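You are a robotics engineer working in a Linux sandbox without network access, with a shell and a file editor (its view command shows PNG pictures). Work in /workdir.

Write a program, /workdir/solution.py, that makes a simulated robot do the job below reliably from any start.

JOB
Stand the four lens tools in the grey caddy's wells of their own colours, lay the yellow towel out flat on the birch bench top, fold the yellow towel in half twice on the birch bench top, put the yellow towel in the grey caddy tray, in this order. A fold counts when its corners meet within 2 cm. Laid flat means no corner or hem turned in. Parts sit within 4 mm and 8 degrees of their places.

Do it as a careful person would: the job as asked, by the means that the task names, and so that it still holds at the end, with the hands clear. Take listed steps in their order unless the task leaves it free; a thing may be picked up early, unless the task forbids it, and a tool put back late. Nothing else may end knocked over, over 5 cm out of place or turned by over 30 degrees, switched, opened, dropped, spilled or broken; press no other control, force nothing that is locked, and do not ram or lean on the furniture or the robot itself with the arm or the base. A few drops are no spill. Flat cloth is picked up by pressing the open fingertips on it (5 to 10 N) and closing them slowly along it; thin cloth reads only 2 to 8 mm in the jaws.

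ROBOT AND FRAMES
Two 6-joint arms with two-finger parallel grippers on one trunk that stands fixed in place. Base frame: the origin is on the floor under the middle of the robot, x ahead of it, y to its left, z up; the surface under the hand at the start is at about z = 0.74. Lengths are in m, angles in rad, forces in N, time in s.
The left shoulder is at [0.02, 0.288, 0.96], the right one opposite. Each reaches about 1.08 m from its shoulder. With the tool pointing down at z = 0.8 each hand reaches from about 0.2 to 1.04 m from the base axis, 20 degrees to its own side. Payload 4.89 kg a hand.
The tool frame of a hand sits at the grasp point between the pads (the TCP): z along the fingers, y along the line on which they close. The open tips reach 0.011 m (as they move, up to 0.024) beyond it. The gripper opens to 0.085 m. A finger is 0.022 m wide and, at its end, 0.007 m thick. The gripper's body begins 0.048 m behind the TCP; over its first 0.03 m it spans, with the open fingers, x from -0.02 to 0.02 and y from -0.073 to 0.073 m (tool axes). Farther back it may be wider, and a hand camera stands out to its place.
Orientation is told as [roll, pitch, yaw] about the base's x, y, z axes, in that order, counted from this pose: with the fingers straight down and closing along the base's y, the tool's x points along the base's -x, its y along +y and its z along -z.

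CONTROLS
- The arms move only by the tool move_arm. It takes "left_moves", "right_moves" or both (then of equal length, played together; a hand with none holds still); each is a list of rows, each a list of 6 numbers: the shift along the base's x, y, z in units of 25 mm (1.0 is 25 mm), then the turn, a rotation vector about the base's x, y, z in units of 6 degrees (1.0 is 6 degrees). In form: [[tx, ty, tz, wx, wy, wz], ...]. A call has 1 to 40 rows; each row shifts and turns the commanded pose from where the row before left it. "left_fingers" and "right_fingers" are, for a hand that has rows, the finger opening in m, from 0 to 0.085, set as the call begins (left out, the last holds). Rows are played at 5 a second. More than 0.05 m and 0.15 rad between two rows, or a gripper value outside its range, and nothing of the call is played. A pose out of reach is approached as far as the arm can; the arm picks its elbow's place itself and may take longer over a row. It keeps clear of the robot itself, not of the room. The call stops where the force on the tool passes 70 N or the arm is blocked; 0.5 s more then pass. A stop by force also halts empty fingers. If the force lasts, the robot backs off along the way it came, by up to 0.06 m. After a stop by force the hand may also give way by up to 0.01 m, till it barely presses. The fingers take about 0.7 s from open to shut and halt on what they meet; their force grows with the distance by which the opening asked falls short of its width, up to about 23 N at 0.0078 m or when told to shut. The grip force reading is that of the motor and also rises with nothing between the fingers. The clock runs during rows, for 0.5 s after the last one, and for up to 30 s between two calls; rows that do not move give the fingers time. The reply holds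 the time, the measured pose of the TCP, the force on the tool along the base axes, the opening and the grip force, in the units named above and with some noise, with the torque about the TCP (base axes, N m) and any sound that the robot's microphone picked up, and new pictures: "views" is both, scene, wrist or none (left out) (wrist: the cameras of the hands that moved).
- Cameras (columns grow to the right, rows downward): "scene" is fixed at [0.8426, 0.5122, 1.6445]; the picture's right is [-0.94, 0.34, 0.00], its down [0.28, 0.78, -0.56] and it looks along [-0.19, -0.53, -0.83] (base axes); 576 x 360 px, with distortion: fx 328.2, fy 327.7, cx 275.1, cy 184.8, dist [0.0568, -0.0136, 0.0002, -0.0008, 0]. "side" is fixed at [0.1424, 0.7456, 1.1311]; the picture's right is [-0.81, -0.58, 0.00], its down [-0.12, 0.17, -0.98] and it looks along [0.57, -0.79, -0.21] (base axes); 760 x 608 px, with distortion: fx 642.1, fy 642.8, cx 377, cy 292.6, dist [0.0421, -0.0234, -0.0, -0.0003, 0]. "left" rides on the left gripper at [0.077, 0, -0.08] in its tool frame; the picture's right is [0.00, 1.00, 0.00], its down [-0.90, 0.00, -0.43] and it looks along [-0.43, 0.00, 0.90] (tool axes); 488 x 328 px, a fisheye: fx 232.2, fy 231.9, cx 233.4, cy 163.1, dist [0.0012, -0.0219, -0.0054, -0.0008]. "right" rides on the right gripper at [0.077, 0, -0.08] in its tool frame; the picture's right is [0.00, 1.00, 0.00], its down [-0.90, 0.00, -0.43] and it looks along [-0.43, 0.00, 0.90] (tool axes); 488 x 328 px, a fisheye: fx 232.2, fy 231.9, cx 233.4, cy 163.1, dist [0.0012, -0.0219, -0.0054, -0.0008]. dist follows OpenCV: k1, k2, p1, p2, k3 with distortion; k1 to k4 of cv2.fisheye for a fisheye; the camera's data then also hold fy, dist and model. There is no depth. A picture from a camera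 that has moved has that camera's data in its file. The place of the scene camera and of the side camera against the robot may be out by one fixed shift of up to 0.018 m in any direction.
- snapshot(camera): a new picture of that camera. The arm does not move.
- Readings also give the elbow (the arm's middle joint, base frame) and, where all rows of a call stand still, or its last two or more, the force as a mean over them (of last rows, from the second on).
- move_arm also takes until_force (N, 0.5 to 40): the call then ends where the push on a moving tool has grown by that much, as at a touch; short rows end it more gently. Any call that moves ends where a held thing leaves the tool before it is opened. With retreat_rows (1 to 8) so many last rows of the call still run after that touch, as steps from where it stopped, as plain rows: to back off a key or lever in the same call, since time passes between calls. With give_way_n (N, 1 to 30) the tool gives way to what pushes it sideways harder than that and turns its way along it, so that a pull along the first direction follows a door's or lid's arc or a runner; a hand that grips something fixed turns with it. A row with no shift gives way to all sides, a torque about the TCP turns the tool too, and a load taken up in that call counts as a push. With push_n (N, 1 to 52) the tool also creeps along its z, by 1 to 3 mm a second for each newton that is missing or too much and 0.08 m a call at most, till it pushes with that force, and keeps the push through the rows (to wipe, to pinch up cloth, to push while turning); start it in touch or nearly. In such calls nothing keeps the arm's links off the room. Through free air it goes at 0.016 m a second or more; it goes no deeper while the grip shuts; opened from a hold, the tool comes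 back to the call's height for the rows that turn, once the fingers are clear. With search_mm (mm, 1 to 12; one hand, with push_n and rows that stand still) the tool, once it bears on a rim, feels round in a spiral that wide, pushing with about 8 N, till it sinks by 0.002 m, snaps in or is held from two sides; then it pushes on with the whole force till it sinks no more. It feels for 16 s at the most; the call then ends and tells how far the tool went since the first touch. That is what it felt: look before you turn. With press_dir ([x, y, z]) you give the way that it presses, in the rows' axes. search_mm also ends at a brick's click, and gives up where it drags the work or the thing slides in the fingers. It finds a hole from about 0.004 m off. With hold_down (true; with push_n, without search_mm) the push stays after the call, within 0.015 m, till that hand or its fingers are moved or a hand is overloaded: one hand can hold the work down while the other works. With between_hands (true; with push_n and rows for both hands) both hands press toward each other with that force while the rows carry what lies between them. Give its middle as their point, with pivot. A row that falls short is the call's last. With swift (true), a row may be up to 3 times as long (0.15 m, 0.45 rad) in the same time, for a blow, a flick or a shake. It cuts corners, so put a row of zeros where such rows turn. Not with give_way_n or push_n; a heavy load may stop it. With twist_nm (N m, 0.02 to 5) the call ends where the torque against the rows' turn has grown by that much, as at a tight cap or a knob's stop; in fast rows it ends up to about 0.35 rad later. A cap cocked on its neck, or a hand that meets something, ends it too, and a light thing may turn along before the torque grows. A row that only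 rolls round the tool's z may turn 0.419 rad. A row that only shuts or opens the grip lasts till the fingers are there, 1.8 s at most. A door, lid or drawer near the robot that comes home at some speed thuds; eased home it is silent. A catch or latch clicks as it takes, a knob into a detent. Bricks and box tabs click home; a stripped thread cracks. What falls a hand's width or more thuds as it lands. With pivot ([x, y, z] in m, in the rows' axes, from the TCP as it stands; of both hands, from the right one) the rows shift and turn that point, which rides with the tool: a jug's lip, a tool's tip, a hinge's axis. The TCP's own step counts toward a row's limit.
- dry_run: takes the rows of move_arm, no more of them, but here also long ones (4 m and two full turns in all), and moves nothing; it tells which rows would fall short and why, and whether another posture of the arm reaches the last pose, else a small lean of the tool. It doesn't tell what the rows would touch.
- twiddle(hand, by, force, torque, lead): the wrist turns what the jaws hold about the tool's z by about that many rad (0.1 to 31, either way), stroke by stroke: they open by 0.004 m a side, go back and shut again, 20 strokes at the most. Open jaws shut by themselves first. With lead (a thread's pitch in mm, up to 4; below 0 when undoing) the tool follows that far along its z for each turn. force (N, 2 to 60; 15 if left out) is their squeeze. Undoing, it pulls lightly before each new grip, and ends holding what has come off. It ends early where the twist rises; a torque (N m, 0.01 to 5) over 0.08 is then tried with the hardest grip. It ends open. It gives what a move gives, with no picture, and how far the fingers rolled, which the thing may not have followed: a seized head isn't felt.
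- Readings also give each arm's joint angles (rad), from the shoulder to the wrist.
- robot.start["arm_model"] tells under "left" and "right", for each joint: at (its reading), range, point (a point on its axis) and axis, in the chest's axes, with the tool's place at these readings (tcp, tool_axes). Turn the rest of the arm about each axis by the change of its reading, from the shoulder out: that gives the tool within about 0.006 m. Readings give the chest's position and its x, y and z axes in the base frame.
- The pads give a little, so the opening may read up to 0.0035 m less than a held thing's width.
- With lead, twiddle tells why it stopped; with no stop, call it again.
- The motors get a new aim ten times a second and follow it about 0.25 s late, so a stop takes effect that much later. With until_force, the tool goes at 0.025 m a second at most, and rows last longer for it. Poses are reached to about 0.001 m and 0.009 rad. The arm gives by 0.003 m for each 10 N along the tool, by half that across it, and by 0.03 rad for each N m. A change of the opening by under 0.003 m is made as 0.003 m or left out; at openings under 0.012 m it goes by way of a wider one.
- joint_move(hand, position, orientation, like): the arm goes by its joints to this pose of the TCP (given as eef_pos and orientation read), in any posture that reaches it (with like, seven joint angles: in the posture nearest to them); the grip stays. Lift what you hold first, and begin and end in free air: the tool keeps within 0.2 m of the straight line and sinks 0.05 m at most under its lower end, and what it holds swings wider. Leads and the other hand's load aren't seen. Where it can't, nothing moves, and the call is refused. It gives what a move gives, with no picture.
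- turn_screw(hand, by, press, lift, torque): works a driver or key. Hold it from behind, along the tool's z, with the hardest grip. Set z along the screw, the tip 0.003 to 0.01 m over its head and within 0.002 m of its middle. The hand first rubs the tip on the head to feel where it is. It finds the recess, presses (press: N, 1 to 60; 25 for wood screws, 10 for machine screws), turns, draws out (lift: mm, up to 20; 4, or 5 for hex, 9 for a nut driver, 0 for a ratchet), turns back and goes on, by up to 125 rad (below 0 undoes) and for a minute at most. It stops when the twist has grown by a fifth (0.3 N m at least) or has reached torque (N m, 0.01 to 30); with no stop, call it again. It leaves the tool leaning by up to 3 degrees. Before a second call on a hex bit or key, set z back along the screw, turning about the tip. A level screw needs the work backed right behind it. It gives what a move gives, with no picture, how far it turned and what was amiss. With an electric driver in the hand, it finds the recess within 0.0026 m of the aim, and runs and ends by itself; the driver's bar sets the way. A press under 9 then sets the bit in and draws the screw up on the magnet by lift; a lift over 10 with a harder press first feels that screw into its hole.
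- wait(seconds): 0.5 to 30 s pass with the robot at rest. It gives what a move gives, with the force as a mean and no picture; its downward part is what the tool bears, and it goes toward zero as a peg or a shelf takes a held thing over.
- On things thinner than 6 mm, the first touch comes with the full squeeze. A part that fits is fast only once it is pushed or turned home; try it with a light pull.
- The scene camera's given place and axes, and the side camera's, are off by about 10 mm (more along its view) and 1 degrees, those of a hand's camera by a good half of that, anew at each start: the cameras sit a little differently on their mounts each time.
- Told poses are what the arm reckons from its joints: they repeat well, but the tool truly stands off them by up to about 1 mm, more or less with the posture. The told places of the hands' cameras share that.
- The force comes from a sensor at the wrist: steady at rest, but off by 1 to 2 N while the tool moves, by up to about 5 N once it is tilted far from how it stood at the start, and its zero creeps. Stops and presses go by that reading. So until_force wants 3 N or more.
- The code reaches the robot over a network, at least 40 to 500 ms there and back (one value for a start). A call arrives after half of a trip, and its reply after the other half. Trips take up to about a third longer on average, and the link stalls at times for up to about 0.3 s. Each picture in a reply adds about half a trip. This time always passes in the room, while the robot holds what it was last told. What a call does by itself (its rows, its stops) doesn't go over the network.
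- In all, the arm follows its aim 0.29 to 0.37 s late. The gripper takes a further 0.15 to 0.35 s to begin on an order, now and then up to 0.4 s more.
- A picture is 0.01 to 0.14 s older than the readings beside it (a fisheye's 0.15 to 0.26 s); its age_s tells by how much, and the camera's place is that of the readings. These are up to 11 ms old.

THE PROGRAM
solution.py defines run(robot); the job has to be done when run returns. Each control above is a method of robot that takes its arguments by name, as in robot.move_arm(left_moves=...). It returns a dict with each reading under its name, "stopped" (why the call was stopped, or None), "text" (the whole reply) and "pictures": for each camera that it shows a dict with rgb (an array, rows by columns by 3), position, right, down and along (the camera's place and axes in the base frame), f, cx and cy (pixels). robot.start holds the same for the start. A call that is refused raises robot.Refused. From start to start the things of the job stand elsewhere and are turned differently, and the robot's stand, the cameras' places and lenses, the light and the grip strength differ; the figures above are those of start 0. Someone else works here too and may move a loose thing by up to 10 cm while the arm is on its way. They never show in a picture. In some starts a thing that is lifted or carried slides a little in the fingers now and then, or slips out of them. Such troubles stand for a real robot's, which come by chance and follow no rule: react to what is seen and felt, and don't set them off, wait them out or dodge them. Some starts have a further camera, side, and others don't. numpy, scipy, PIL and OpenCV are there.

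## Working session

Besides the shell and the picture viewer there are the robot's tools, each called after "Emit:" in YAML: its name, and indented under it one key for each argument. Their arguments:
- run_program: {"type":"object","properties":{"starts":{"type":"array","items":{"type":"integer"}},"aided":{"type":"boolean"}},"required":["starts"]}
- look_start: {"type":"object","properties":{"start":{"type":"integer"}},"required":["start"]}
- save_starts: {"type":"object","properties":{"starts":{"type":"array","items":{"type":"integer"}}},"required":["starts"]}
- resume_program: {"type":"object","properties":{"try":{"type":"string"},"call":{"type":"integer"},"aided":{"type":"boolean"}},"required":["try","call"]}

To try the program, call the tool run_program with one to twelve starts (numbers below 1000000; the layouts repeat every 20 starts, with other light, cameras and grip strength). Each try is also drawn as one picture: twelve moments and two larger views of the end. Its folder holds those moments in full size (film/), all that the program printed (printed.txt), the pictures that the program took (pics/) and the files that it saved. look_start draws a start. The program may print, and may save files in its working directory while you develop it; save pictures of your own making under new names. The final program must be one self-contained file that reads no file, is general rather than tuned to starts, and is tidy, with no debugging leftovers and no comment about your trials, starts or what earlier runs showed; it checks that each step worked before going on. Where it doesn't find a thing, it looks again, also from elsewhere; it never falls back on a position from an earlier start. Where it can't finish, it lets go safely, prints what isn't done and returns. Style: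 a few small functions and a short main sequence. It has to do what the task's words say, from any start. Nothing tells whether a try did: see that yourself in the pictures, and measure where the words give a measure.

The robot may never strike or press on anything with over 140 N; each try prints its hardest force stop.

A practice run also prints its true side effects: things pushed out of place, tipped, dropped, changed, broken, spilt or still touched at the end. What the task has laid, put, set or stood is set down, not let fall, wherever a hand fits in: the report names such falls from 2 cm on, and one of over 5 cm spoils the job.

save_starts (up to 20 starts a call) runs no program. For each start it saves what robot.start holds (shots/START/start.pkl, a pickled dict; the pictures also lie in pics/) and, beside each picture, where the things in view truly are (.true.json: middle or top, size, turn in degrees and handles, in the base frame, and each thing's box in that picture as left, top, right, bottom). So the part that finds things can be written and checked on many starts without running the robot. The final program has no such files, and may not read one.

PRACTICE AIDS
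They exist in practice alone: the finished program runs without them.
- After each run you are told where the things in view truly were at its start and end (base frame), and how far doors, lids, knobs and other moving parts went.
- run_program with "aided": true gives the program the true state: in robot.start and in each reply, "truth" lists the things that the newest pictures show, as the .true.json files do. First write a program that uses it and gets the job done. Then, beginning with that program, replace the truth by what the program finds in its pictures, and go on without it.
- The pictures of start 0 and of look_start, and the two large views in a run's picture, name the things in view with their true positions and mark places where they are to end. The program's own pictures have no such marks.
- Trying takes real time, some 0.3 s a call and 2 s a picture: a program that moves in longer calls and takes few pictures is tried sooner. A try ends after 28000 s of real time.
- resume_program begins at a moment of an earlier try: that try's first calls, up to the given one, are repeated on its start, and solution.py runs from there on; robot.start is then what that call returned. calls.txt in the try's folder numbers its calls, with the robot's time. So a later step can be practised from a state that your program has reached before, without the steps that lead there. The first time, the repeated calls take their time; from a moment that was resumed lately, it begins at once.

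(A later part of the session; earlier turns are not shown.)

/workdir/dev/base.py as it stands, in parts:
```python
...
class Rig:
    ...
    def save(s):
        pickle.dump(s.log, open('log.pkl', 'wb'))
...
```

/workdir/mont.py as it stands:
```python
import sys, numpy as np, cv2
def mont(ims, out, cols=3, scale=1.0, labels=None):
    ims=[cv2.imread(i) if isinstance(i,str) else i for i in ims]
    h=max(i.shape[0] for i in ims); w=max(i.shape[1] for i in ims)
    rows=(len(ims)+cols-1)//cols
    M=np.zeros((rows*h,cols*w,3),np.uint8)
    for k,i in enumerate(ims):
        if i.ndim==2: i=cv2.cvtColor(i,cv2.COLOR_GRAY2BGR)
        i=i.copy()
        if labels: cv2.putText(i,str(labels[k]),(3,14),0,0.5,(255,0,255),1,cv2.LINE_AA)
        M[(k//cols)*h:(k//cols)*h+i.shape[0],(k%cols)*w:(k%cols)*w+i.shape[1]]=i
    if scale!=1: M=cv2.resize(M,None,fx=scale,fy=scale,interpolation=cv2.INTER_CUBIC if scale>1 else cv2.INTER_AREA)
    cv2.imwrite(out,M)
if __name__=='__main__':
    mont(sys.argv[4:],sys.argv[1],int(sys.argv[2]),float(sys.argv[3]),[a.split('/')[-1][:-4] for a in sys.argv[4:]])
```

View /tmp/a.png

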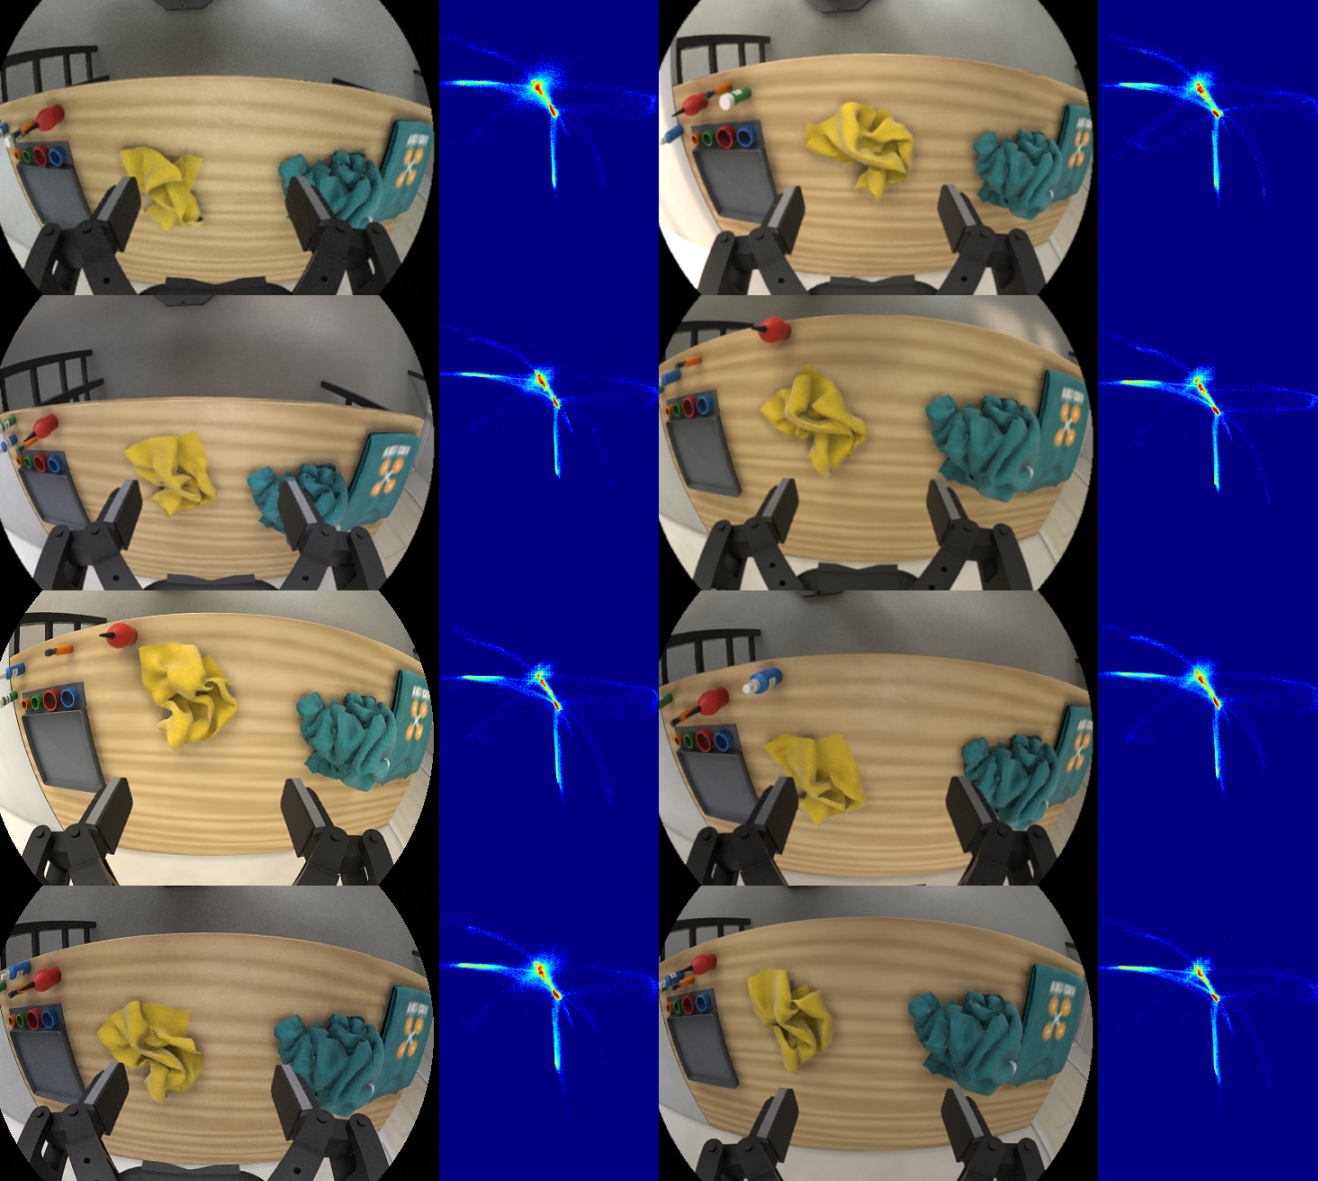

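```bash
cd /workdir/dev && cat > p1_core.py <<'E'
"""Stow four lens tools in the caddy, spread the towel, fold it twice and lay it in the tray."""
import itertools

import cv2
import numpy as np
from scipy.optimize import least_squares
from scipy.spatial.transform import Rotation

TABLE = 0.74
DOWN = np.diag([-1.0, 1.0, -1.0])
SIDE = {"left": 1, "right": -1}


class GiveUp(Exception):
    """A step cannot be finished."""


def unit(v):
    return np.asarray(v, float) / max(np.linalg.norm(v), 1e-9)


def turn(axis, degrees):
    return Rotation.from_rotvec(unit(axis) * np.radians(degrees)).as_matrix()


def heading(v):
    return np.degrees(np.arctan2(v[1], v[0]))


def above(xy, height):
    return np.array([xy[0], xy[1], TABLE + height])


def upright(yaw=0.0):
    return turn([0, 0, 1], yaw) @ DOWN


# ---------------------------------------------------------------- cameras

class View:
    """A hand camera's picture, its told place corrected by the mount's error."""

    def __init__(self, picture, mount):
        self.picture = picture
        told = np.array([picture[k] for k in ("right", "down", "along")], float)
        self.axes = Rotation.from_rotvec(mount[:3]).as_matrix() @ told
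        self.place = np.array(picture["position"], float) + told.T @ mount[3:]
        self.lens = np.array([[picture["f"], 0, picture["cx"]], [0, picture["fy"], picture["cy"]], [0, 0, 1]])
        self.dist = np.array(picture["dist"], float)

    def project(self, points):
        local = (np.asarray(points, float) - self.place) @ self.axes.T
        radial = np.maximum(np.hypot(local[..., 0], local[..., 1]), 1e-9)
        angle = np.arctan2(radial, local[..., 2])
        bent = np.where(angle < 1.2, angle * np.polyval([*self.dist[::-1], 1], angle ** 2), 9)
        return local[..., :2] * (bent / radial)[..., None] * self.lens.diagonal()[:2] + self.lens[:2, 2]

    def rays(self, pixels):
        flat = cv2.fisheye.undistortPoints(np.asarray(pixels, float).reshape(-1, 1, 2), self.lens, self.dist)[:, 0]
        return np.c_[flat, np.ones(len(flat))] @ self.axes

    def hit(self, pixels, height):
        rays = self.rays(pixels)
        return self.place[:2] + rays[:, :2] * ((TABLE + height - self.place[2]) / rays[:, 2:])


def balanced(picture):
    """The picture's colours, scaled so that the birch top has its usual tint."""
    rgb = cv2.GaussianBlur(picture["rgb"].astype(np.float32), (0, 0), 0.6) + 4
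    warm, yellow = np.log(rgb[..., 0] / rgb[..., 1]), np.log(rgb[..., 1] / rgb[..., 2])
    wood = (abs(warm - 0.19) < 0.14) & (abs(yellow - 0.38) < 0.18) & (rgb[..., 1] > 50)
    if wood.sum() < 500:
        return rgb / 160
    tint = np.exp([np.median(warm[wood]) - 0.19, 0, 0.38 - np.median(yellow[wood])])
    return rgb / (tint * np.median(rgb[..., 1][wood])).astype(np.float32)


def colour_mask(rgb, colour):
    r, g, b = rgb[..., 0], rgb[..., 1], rgb[..., 2]
    if colour == "red":
        mask = (r > 1.9 * g) & (g < 1.4 * b) & (r - g > 0.15)
    elif colour == "orange":
        mask = (r > 1.5 * g) & (g > 1.55 * b) & (r - g > 0.15)
    elif colour == "green":
        mask = (g > 1.3 * r) & (g > 1.25 * b) & (g - r > 0.07)
    else:
        mask = (b > 1.6 * r) & (b > 1.2 * g) & (b - r > 0.12)
    return mask.astype(np.uint8)
E
cat > c2.py <<'E'
import sys; sys.path.insert(0,'..')
from mont import *
import pickle
from p1_core import *
outs=[]
pics=[pickle.load(open(f'../shots/{s}/start.pkl','rb'))['pictures']['right'] for s in (2,7,8,13)]
L=pickle.load(open('../runs/002_start0/log.pkl','rb'))
pics+=[L[k]['pictures']['right'] for k in (1,4)]
for p in pics:
    rgb=balanced(p)
    im=cv2.resize(np.clip(rgb[...,::-1]*160,0,255).astype(np.uint8),None,fx=3,fy=3,interpolation=cv2.INTER_CUBIC)
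    pts=[]
    for c,col in (('red',(255,255,0)),('orange',(255,0,0)),('green',(255,0,255)),('blue',(0,255,255))):
        m=colour_mask(rgb,c); pts.append(np.argwhere(cv2.erode(m,np.ones((2,2))))[:,::-1])
        m=cv2.resize(m,None,fx=3,fy=3,interpolation=cv2.INTER_NEAREST)
        cv2.drawContours(im,cv2.findContours(m,cv2.RETR_LIST,cv2.CHAIN_APPROX_NONE)[0],-1,col,1)
    c=(np.median(np.vstack(pts),axis=0)*3).astype(int)
    x0=int(np.clip(c[0]-480,0,im.shape[1]-800)); y0=max(0,c[1]-220)
    outs.append(im[y0:y0+420,x0:x0+800])
mont(outs,'/tmp/a.png',2,1)
E
python3 c2.py
```

```text
(no output)
```

View /tmp/a.png

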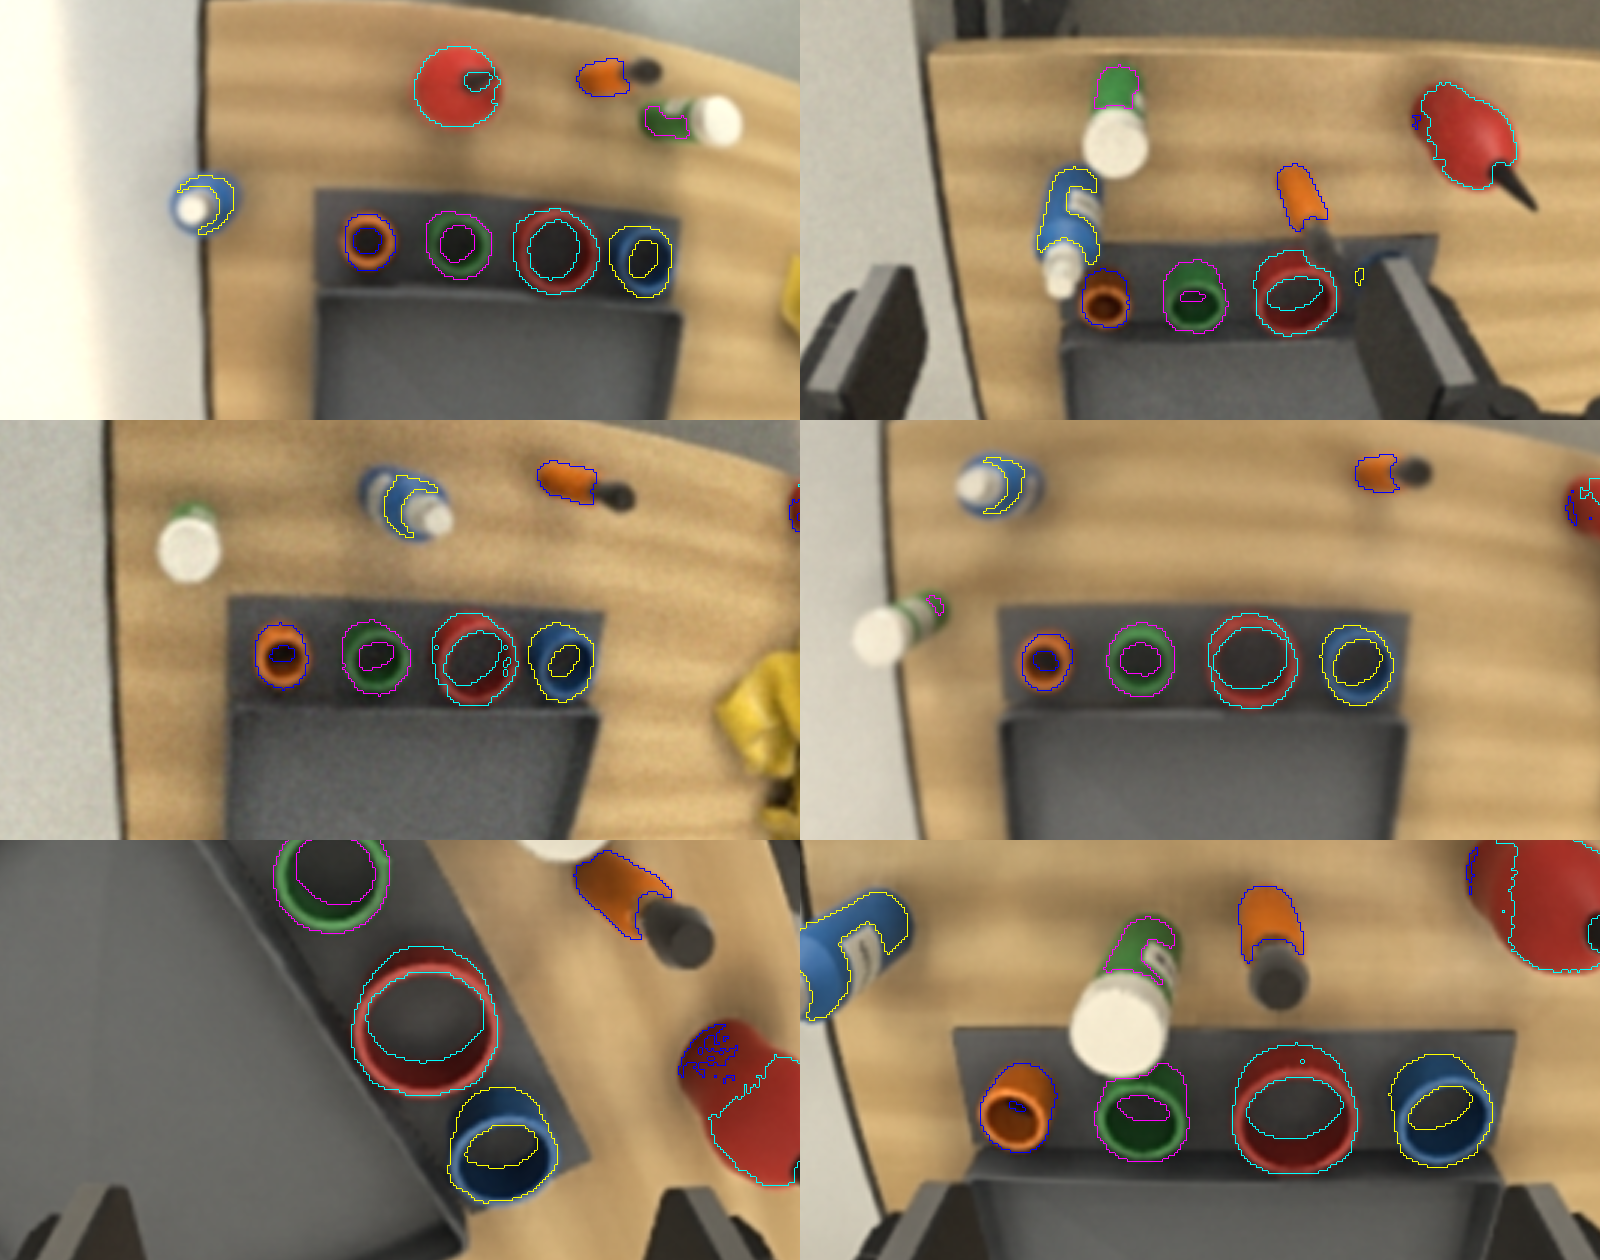

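```bash
cd /workdir/dev && python3 - <<'E'
s=open('p1_core.py').read()
s=s.replace('''        mask = (r > 1.9 * g) & (g < 1.4 * b) & (r - g > 0.15)''','''        mask = (r > 1.9 * g) & (g - b < 0.25 * (r - b)) & (r - g > 0.12)''')
s=s.replace('''        mask = (r > 1.5 * g) & (g > 1.55 * b) & (r - g > 0.15)''','''        mask = (r > 1.5 * g) & (g - b > 0.27 * (r - b)) & (r > 2.7 * b) & (r - g > 0.2)''')
s+='''

def sample(image, pixels):
    flat = np.asarray(pixels, np.float32).reshape(-1, pixels.shape[-2], 2)
    values = cv2.remap(image, flat, None, cv2.INTER_LINEAR, borderMode=cv2.BORDER_REPLICATE)
    return values.reshape(pixels.shape[:-1] + image.shape[2:])


def outline(view, profile, xy):
    """Points and outward directions on the silhouette of an upright round thing."""
    profile = np.array(profile) / 1000
    heights = np.linspace(profile[0, 0], profile[-1, 0], 30)
    radii = np.interp(heights, *profile.T)
    angles = np.linspace(0, 2 * np.pi, 96, endpoint=False)
    outward = np.tile(np.c_[np.cos(angles), np.sin(angles), 0 * angles], (len(heights), 1))
    points = above(xy, 0) + outward * np.repeat(radii, 96)[:, None] + np.outer(np.repeat(heights, 96), [0, 0, 1])
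    rays = points - view.place
    passing = view.place[:2] + rays[:, None, :2] * ((TABLE + heights - view.place[2]) / rays[:, 2:])[..., None]
    free = (np.linalg.norm(passing - xy, axis=2) - radii).min(axis=1) > -0.00003
    first = np.unique(np.round(view.project(points[free]) / 2), axis=0, return_index=True)[1]
    return points[free][first], outward[free][first]


def fit_round(view, profile, xy, span=0.012):
    """Shift a round thing's outline onto the picture's edges: its place and the edges' strength."""
    image = np.sqrt(balanced(view.picture))
    image = (image - 0.7 * image.mean(axis=2, keepdims=True)).astype(np.float32)
    for reach in (span, 0.002, 0.0005):
        points, outward = outline(view, profile, xy)
        normals = view.project(points + 0.001 * outward) - view.project(points)
        normals /= np.linalg.norm(normals, axis=1, keepdims=True)
        steps = np.linspace(-reach, reach, 21 if reach == span else 9)
        shifts = np.array([(x, y, 0) for x in steps for y in steps])
        pixels = view.project(points + shifts[:, None])
        edges = np.linalg.norm(sample(image, pixels + normals) - sample(image, pixels - normals), axis=-1)
        scores = np.sqrt(edges).mean(axis=1)
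        xy = xy + shifts[scores.argmax(), :2]
    return xy, scores.max()
'''
open('p1_core.py','w').write(s)
E
cat > c3.py <<'E'
import sys; sys.path.insert(0,'..')
from mont import *
import pickle
from p1_core import *
L=pickle.load(open('../runs/002_start0/log.pkl','rb'))
pics=[pickle.load(open(f'../shots/0/start.pkl','rb'))['pictures']['right']]+[L[k]['pictures']['right'] for k in range(5)]
mount=np.zeros(6)
v=View(pics[4],mount)
W={}
for c in ('orange','green','red','blue'):
    n,lab,st,cen=cv2.connectedComponentsWithStats(colour_mask(balanced(pics[4]),c))
    k=[i for i in range(1,n) if st[i,4]>100 and cen[i,1]>60][0]
    W[c]=v.hit(cen[k],0.018)[0]
print(W)
R={'orange':15,'green':19,'red':27,'blue':21}
for H in (24,26,28,30):
  for c in R:
    best=max((np.mean([fit_round(View(p,mount),[(3,r),(H,r)],W[c],0.008)[1] for p in pics[:2]+pics[4:]]),r) for r in np.arange(R[c]-2,R[c]+2.1,0.5))
    print(H,c,best)
E
time python3 c3.py
```

```text
{'orange': array([ 0.64920073, -0.39120238]), 'green': array([ 0.65140057, -0.33911687]), 'red': array([ 0.65388256, -0.27392199]), 'blue': array([ 0.65099389, -0.21273726])}
24 orange (np.float32(0.4490816), np.float64(15.0))
24 green (np.float32(0.32333136), np.float64(18.0))
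24 red (np.float32(0.42465863), np.float64(25.5))
24 blue (np.float32(0.35174835), np.float64(21.0))
26 orange (np.float32(0.4495722), np.float64(14.5))
26 green (np.float32(0.32048383), np.float64(17.5))
26 red (np.float32(0.4224328), np.float64(25.0))
26 blue (np.float32(0.35173926), np.float64(21.0))
28 orange (np.float32(0.44700947), np.float64(14.5))
28 green (np.float32(0.3184083), np.float64(17.5))
28 red (np.float32(0.4216234), np.float64(25.0))
28 blue (np.float32(0.35151336), np.float64(20.5))
30 orange (np.float32(0.4410116), np.float64(14.0))
30 green (np.float32(0.3160175), np.float64(17.0))
30 red (np.float32(0.4141006), np.float64(25.0))
30 blue (np.float32(0.34692442), np.float64(20.5))
real	0m22.525s
user	0m21.227s
sys	0m1.426s
```

```bash
cd /workdir/dev && cat > p2_rig.py <<'E'


# ---------------------------------------------------------------- arms

def in_reach(hand, position, rotation, limit=0.805):
    """Whether the arm's wrist joint stays within the length of upper arm and forearm."""
    wrist = position - 0.242 * rotation[:, 2] - [0.06, 0.42 * SIDE[hand], 0.96]
    azimuth = np.arctan2(wrist[1], wrist[0]) + SIDE[hand] * np.arcsin(0.134 / max(np.hypot(*wrist[:2]), 0.135))
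    normal = np.array([-np.sin(azimuth), np.cos(azimuth), 0])
    return np.linalg.norm(wrist - 0.1 * unit(np.cross(rotation[:, 2], normal)) + SIDE[hand] * 0.134 * normal) < limit


def leaned(hand, position, rotation, outward=None):
    """The pose, with the fingers pointed away from the shoulder as far as reaching it needs."""
    outward = position[:2] - [0.06, 0.42 * SIDE[hand]] if outward is None else outward
    for tilt in range(0, 75, 3):
        tilted = turn([outward[1], -outward[0], 0], tilt) @ rotation
        if in_reach(hand, position, tilted):
            break
    return position, tilted


class Rig:
    """The robot, moved by poses in the base frame, and what it last reported."""

    def __init__(self, robot):
        self.robot, self.state = robot, robot.start
        self.mounts = {hand: np.zeros(6) for hand in SIDE}

    def pose(self, hand):
        rotation = Rotation.from_euler("xyz", self.state[f"{hand}_orientation"]).as_matrix() @ DOWN
        return np.array(self.state[f"{hand}_eef_pos"], float), rotation

    def width(self, hand):
        return self.state[f"{hand}_gripper_width"]

    def force(self, hand):
        return np.array(self.state[f"{hand}_ft_force"], float)

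    def rows(self, paths, step, spin):
        now, rows = {hand: self.pose(hand) for hand in paths}, {hand: [] for hand in paths}
        for goals in zip(*paths.values()):
            goals = dict(zip(paths, goals))
            shifts = {h: goals[h][0] - now[h][0] for h in paths}
            turns = {h: Rotation.from_matrix(goals[h][1] @ now[h][1].T).as_rotvec(degrees=True) for h in paths}
            count = int(max(max(np.linalg.norm(shifts[h]) / step, np.linalg.norm(turns[h]) / spin) for h in paths)) + 1
            for hand in paths:
                rows[hand] += [np.r_[shifts[hand] / 0.025, turns[hand] / 6] / count] * count
            now = goals
        return {hand: np.array(rows[hand]).tolist() for hand in paths}

    def play(self, rows, fingers=None, **options):
        if fingers is not None:
            options.update({f"{hand}_fingers": float(fingers) for hand in rows})
        self.state = self.robot.move_arm(**{f"{hand}_moves": rows[hand] for hand in rows}, **options)

    def move(self, paths, step=0.045, spin=8.2, rest=0, views="none", **options):
        """Lead each hand through its list of poses; tell whether all got to the last one."""
        rows = {hand: r + [[0] * 6] * rest for hand, r in self.rows(paths, step, spin).items()}
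        count = len(next(iter(rows.values())))
        for first in range(0, count, 40):
            self.play({hand: r[first:first + 40] for hand, r in rows.items()},
                      views=views if first + 40 >= count else "none", **options)
            if self.state["stopped"]:
                return False
        return all(np.linalg.norm(self.pose(hand)[0] - path[-1][0]) < 0.008 for hand, path in paths.items())

    def shift(self, hands, offset, **options):
        return self.move({hand: [(self.pose(hand)[0] + offset, self.pose(hand)[1])] for hand in hands}, **options)

    def grip(self, hands, opening, rows=1, **options):
        self.play({hand: [[0] * 6] * rows for hand in hands}, fingers=opening, **options)

    def view(self, hand):
        pictures = self.state.get("pictures") or {}
        if hand not in pictures:
            pictures = self.robot.snapshot(camera=hand)["pictures"]
        return View(pictures[hand], self.mounts[hand])

    def look(self, hand, *path, **options):
        self.move({hand: list(path)}, rest=2, views="wrist", **options)
        return self.view(hand)
E
cat > dbg.py <<'E'


import pickle as _pickle, time as _time, traceback as _tb
_LOG = []
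_F = open("dbg.txt", "w")
def dbg(*a):
    print(*[np.round(x, 4).tolist() if isinstance(x, (np.ndarray, np.floating)) else x for x in a], file=_F, flush=True)
def truth(st, name):
    return next((t for t in st.get("truth") or [] if t["name"] == name), None)
def keep(tag, **kw):
    _LOG.append(dict(tag=tag, **kw))
class _Spy:
    def __init__(s, robot):
        s._r = robot; s.start = robot.start; s.Refused = robot.Refused; s.n = 0; s.t0 = _time.time(); s.truth = {}
        s._see(robot.start)
    def _see(s, st):
        for t in st.get("truth") or []: s.truth[t["name"]] = t
    def __getattr__(s, name):
        def call(**kw):
            s.n += 1
            st = getattr(s._r, name)(**kw); s._see(st)
            if "t" in st:
                hs = [h for h in SIDE if h + "_moves" in kw]
                opts = {k: (round(v, 4) if isinstance(v, float) else v) for k, v in kw.items() if not k.endswith("_moves") and v != "none"}
                extra = [l[:110] for l in st["text"].split("\n") if not l.startswith(("left_", "right_", "chest", "t:")) and "allow a turn" not in l]
                dbg("#%d t=%.1f r=%.0f" % (s.n, st["t"], _time.time() - s.t0), len(kw.get(hs[0] + "_moves")) if hs else name, *["%s %s %s F%s w%.4f/%.0f" % (h[0].upper(), st[h + "_eef_pos"], np.degrees(st[h + "_orientation"]).round().astype(int).tolist(), st[h + "_ft_force"], st[h + "_gripper_width"], st[h + "_gripper_force"]) for h in hs], opts, *extra)
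            if st.get("pictures"):
                _LOG.append(dict(tag="pic", n=s.n, st=st))
                t = truth(st, "yellow towel")
                if t and getattr(s, "last", None) != t["own_corners"]:
                    s.last = t["own_corners"]; dbg("      towel", t["own_corners"], t["top_z"], t["lies_open"])
            return st
        return call
_run = run
def run(robot):
    try:
        _run(_Spy(robot))
    except Exception:
        dbg(_tb.format_exc()); raise
    finally:
        _pickle.dump(_LOG, open("log.pkl", "wb"))
E
cat > e3.py <<'E'


def run(robot):
    rig = Rig(robot)
    cad = np.array(robot.truth['grey caddy']['centre'][:2]); mid = cad + [-0.114, 0]
    up = upright
    rig.look('right', (above(mid + [0.05, 0], 0.24), up(0)))
    rig.look('right', (above(mid + [0.06, 0], 0.14), up(0)))
    rig.look('right', (above(mid + [0.0, -0.02], 0.16), up(75)))
    rig.look('right', (above(mid + [0.0, 0.02], 0.16), up(-75)))
    rig.look('right', leaned('right', above(mid + [0.1, 0.0], 0.12), turn([0,1,0],15) @ up(0)))
    for n in ('red blower', 'blue spray bottle', 'green swab tube', 'orange brush'):
        t = robot.truth[n]; p = np.array(t['centre'][:2])
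        rig.look('right', (above(rig.pose('right')[0], 0.16), rig.pose('right')[1]), (above(p, 0.15), up(0)))
        rig.look('right', (above(p + [-0.08, 0], 0.15), turn([0,1,0],-25) @ up(0)), (above(p + [-0.06, 0], 0.11), turn([0,1,0],-45) @ up(0)))
    rig.move({'right': [(above([0.45, -0.45], 0.3), up(0))]})
    for yaw, off, h in ((0, [0.04, 0.18], 0.2), (-50, [0, 0.15], 0.16), (-100, [0.02, 0.13], 0.16)):
        rig.look('left', leaned('left', above(mid + off, h), up(yaw)))
E
cat p1_core.py p2_rig.py e3.py dbg.py > ../solution.py
```

```text
(no output)
```

Emit:
run_program:
  starts: [7,8,13]
  aided: true

```text
start 7: the program ran to its end; ended at 48 s after 17 calls; force stops 0; side effects: none; picture: runs/004_start7/film.png
truly, at the start (base frame, m): blue spray bottle middle [0.64, -0.453, 0.787], turned -164.0 degrees; red blower middle [0.596, -0.245, 0.796], turned -165.0 degrees; green swab tube middle [0.58, -0.427, 0.78], turned 161.0 degrees; orange brush middle [0.636, -0.33, 0.781], turned -130.0 degrees; yellow towel middle [0.738, 0.058, 0.758], its own corners [[0.756, 0.068, 0.741], [0.841, 0.018, 0.758], [0.65, -0.002, 0.741], [0.621, 0.106, 0.741]], 28% lying open; birch bench top top [0.902, 0.15, 0.74], turned -90.0 degrees; grey caddy tray top [0.845, -0.35, 0.744], turned -90.0 degrees; grey caddy middle [0.817, -0.35, 0.753], turned -90.0 degrees; teal t-shirt middle [0.792, 0.363, 0.784], its own corners (two of the hem, then the upper outer ends) [[0.698, 0.355, 0.743], [0.802, 0.381, 0.742], [0.711, 0.234, 0.752], [0.723, 0.422, 0.741]], the middle of its top edge [0.902, 0.331, 0.745], 12% lying open
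truly, at the end (base frame, m): blue spray bottle middle [0.64, -0.453, 0.787], turned -164.0 degrees; red blower middle [0.596, -0.245, 0.796], turned -165.0 degrees; green swab tube middle [0.58, -0.427, 0.78], turned 161.0 degrees; orange brush middle [0.636, -0.33, 0.781], turned -130.0 degrees; yellow towel middle [0.738, 0.058, 0.758], its own corners [[0.756, 0.068, 0.741], [0.841, 0.018, 0.758], [0.65, -0.002, 0.741], [0.621, 0.106, 0.741]], 28% lying open; birch bench top top [0.902, 0.15, 0.74], turned -90.0 degrees; grey caddy tray top [0.845, -0.35, 0.744], turned -90.0 degrees; grey caddy middle [0.817, -0.35, 0.753], turned -90.0 degrees

start 8: the program ran to its end; ended at 50 s after 17 calls; force stops 0; side effects: none; picture: runs/004_start8/film.png
truly, at the start (base frame, m): blue spray bottle middle [0.616, -0.183, 0.787], turned 16.0 degrees; red blower middle [0.58, 0.147, 0.796], turned 15.0 degrees; green swab tube middle [0.636, -0.287, 0.78], turned -158.0 degrees; orange brush middle [0.598, -0.082, 0.781], turned -56.0 degrees; yellow towel middle [0.769, 0.212, 0.759], its own corners [[0.795, 0.225, 0.745], [0.88, 0.221, 0.757], [0.708, 0.121, 0.741], [0.648, 0.191, 0.741]], 26% lying open; birch bench top top [0.902, 0.35, 0.74], turned -90.0 degrees; grey caddy tray top [0.845, -0.15, 0.744], turned -90.0 degrees; grey caddy middle [0.817, -0.15, 0.753], turned -90.0 degrees; teal t-shirt middle [0.792, 0.563, 0.784], its own corners (two of the hem, then the upper outer ends) [[0.698, 0.555, 0.743], [0.802, 0.581, 0.742], [0.711, 0.434, 0.752], [0.723, 0.622, 0.741]], the middle of its top edge [0.902, 0.531, 0.745], 12% lying open
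truly, at the end (base frame, m): blue spray bottle middle [0.616, -0.183, 0.787], turned 16.0 degrees; red blower middle [0.58, 0.147, 0.796], turned 15.0 degrees; green swab tube middle [0.636, -0.287, 0.78], turned -158.0 degrees; orange brush middle [0.598, -0.082, 0.781], turned -56.0 degrees; yellow towel middle [0.769, 0.212, 0.759], its own corners [[0.795, 0.225, 0.745], [0.88, 0.221, 0.757], [0.708, 0.121, 0.741], [0.648, 0.191, 0.741]], 26% lying open; birch bench top top [0.902, 0.35, 0.74], turned -90.0 degrees; grey caddy tray top [0.845, -0.15, 0.744], turned -90.0 degrees; grey caddy middle [0.817, -0.15, 0.753], turned -90.0 degrees

start 13: the program ran to its end; ended at 46 s after 17 calls; force stops 0; side effects: none; picture: runs/004_start13/film.png
truly, at the start (base frame, m): blue spray bottle middle [0.558, -0.304, 0.787], turned 125.0 degrees; red blower middle [0.545, 0.035, 0.796], turned 28.0 degrees; green swab tube middle [0.626, -0.359, 0.78], turned -171.0 degrees; orange brush middle [0.547, -0.11, 0.781], turned -106.0 degrees; yellow towel middle [0.677, 0.148, 0.76], its own corners [[0.706, 0.153, 0.741], [0.783, 0.115, 0.749], [0.581, 0.117, 0.741], [0.59, 0.189, 0.741]], 27% lying open; birch bench top top [0.853, 0.3, 0.74], turned -90.0 degrees; grey caddy tray top [0.795, -0.2, 0.744], turned -90.0 degrees; grey caddy middle [0.767, -0.2, 0.753], turned -90.0 degrees; teal t-shirt middle [0.742, 0.513, 0.784], its own corners (two of the hem, then the upper outer ends) [[0.648, 0.505, 0.743], [0.752, 0.531, 0.742], [0.661, 0.384, 0.752], [0.673, 0.572, 0.741]], the middle of its top edge [0.852, 0.481, 0.745], 12% lying open
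truly, at the end (base frame, m): blue spray bottle middle [0.558, -0.304, 0.787], turned 125.0 degrees; red blower middle [0.545, 0.035, 0.796], turned 28.0 degrees; green swab tube middle [0.626, -0.359, 0.78], turned -171.0 degrees; orange brush middle [0.547, -0.11, 0.781], turned -106.0 degrees; yellow towel middle [0.677, 0.148, 0.76], its own corners [[0.706, 0.153, 0.741], [0.783, 0.115, 0.749], [0.581, 0.117, 0.741], [0.59, 0.189, 0.741]], 27% lying open; birch bench top top [0.853, 0.3, 0.74], turned -90.0 degrees; grey caddy tray top [0.795, -0.2, 0.744], turned -90.0 degrees; grey caddy middle [0.767, -0.2, 0.753], turned -90.0 degrees
```

```bash
cd /workdir/dev && cat > c4.py <<'E'
import sys; sys.path.insert(0,'..')
from mont import *
import pickle
from p1_core import *
SP={'orange':(15,-0.091),'green':(18,-0.039),'red':(25.5,0.026),'blue':(21,0.087)}
outs=[]
for s,cad in ((7,(0.8172,-0.35)),(8,(0.8172,-0.15)),(13,(0.7672,-0.2))):
    L=[e['st'] for e in pickle.load(open(f'../runs/004_start{s}/log.pkl','rb'))]
    W=np.array([[cad[0]-0.114,cad[1]+y] for r,y in SP.values()])
    for hand,idx in (('right',range(5)),('left',range(-3,0))):
        pics=[L[k]['pictures'][hand] for k in idx]; mount=np.zeros(6)
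        for it in range(2):
            obs=[]
            for i,p in enumerate(pics):
                v=View(p,mount)
                for j,(r,_) in enumerate(SP.values()):
                    px=v.project(above(W[j],0.02))
                    if not(15<px[0]<470 and 15<px[1]<200): continue
                    xy,sc=fit_round(v,[(3,r),(25,r)],W[j],0.014 if it==0 else 0.003)
                    obs.append((i,j,v.project(above(xy,0.016)),sc))
            def res(x):
                vs=[View(p,x[:6]) for p in pics]; w=x[6:].reshape(4,2) if hand=='right' else W
                return np.r_[np.concatenate([vs[i].project(above(w[j],0.016))-px for i,j,px,_ in obs]),x[:3]/0.01*0.3,x[3:6]/0.005*0.3]
            r=least_squares(res,np.r_[mount,W.ravel()] if hand=='right' else mount,loss='cauchy',f_scale=0.5,x_scale=0.01)
            mount=r.x[:6]
            if hand=='right': W=r.x[6:].reshape(4,2)
        print(s,hand,len(obs),'rot',np.degrees(mount[:3]).round(2),'mm',(mount[3:]*1e3).round(1),'res',np.median(abs(r.fun[:-6])).round(2),abs(r.fun[:-6]).max().round(2),'score',min(o[3] for o in obs))
        if hand=='right': print(((W-cad)*1e3).round(1).tolist()); M=mount
    # side-on rectified tools
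    T={}
    for st in L:
        for t in st['truth']: T[t['name']]=t
    for k,n in enumerate(('red blower', 'blue spray bottle', 'green swab tube', 'orange brush')):
        v=View(L[6+2*k]['pictures']['right'],M); c=np.array(T[n]['centre'][:2])
        d=unit(c-v.place[:2]); lat=np.array([-d[1],d[0],0])
        u,z=np.meshgrid(np.arange(-32,32,0.25)/1000,np.arange(125,-20,-0.25)/1000)
        P=above(c,0)+u[...,None]*lat+z[...,None]*np.array([0,0,1.0])
        im=sample(v.picture['rgb'][...,::-1].copy(),v.project(P)).copy()
        for zz in range(0,121,10): cv2.line(im,(0,int((125-zz)*4)),(12,int((125-zz)*4)),(255,0,255),1); cv2.putText(im,str(zz),(14,int((125-zz)*4)+4),0,0.35,(255,0,255))
        for uu in range(-30,31,10): cv2.line(im,((uu+32)*4,560),((uu+32)*4,580),(255,0,255),1)
        if s!=8: outs.append(im)
    np.save(f'/tmp/mount{s}.npy',M)
mont(outs,'/tmp/a.png',8,0.9)
E
time python3 c4.py; cat ../runs/004_start8/dbg.txt | cut -c1-160 | head -8
```

```text
7 right 18 rot [-1.11  0.01  0.26] mm [-0.1  0.7 -4.2] res 0.34 5.07 score 0.22236861
[[-111.7, -86.5], [-112.9, -38.3], [-114.4, 23.3], [-114.8, 80.1]]
7 left 6 rot [ 0.13 -3.28  0.2 ] mm [-14.9  -0.4 -13.8] res 0.29 1.77 score 0.32317287
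8 right 18 rot [-0.66 -0.65  0.41] mm [ 5.4  2.  -1.8] res 0.15 0.55 score 0.26720896
[[-113.6, -88.9], [-113.8, -37.1], [-113.8, 22.9], [-114.4, 83.2]]
8 left 6 rot [ 0.11 -0.29 -0.06] mm [  2.5  -1.9 -17. ] res 0.2 1.27 score 0.30275014
13 right 18 rot [ 0.73 -0.66  0.27] mm [ 3.6 -5.  11.4] res 0.12 0.53 score 0.24561864
[[-111.8, -87.6], [-112.0, -36.0], [-111.7, 24.2], [-112.4, 84.3]]
13 left 6 rot [-0.21  0.5   0.9 ] mm [6.1 0.6 9.8] res 0.17 1.93 score 0.3206839
#1 t=2.0 r=3 6 R [0.753, -0.1499, 0.9803] [0, 0, 0] F[0.0, -0.1, 0.2] w0.0853/0 {'views': 'wrist'}
      towel [[0.795, 0.225, 0.745], [0.88, 0.221, 0.757], [0.708, 0.121, 0.741], [0.648, 0.191, 0.741]] 0.802 0.26
#2 t=3.9 r=6 5 R [0.7626, -0.1504, 0.8796] [0, 0, 0] F[-0.4, 0.4, 0.6] w0.0853/0 {'views': 'wrist'}
#3 t=7.2 r=10 12 R [0.7031, -0.1697, 0.8998] [0, 0, 75] F[-0.1, 0.2, 0.0] w0.0853/0 {'views': 'wrist'}
#4 t=12.3 r=17 21 R [0.7032, -0.1299, 0.9002] [0, 0, -75] F[-0.1, 0.1, -0.3] w0.0853/0 {'views': 'wrist'}
#5 t=15.6 r=22 12 R [0.8029, -0.1505, 0.8604] [0, 15, 0] F[-0.1, -0.8, 0.2] w0.0853/0 {'views': 'wrist'}
#6 t=18.9 r=26 12 R [0.5797, 0.1477, 0.8898] [0, 0, 0] F[-0.4, -0.1, 0.1] w0.0853/0 {'views': 'wrist'}
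#7 t=21.6 r=30 9 R [0.5204, 0.1467, 0.8502] [0, -45, 0] F[-1.0, 2.0, 0.4] w0.0853/0 {'views': 'wrist'}
real	0m9.096s
user	0m8.654s
sys	0m0.452s
```

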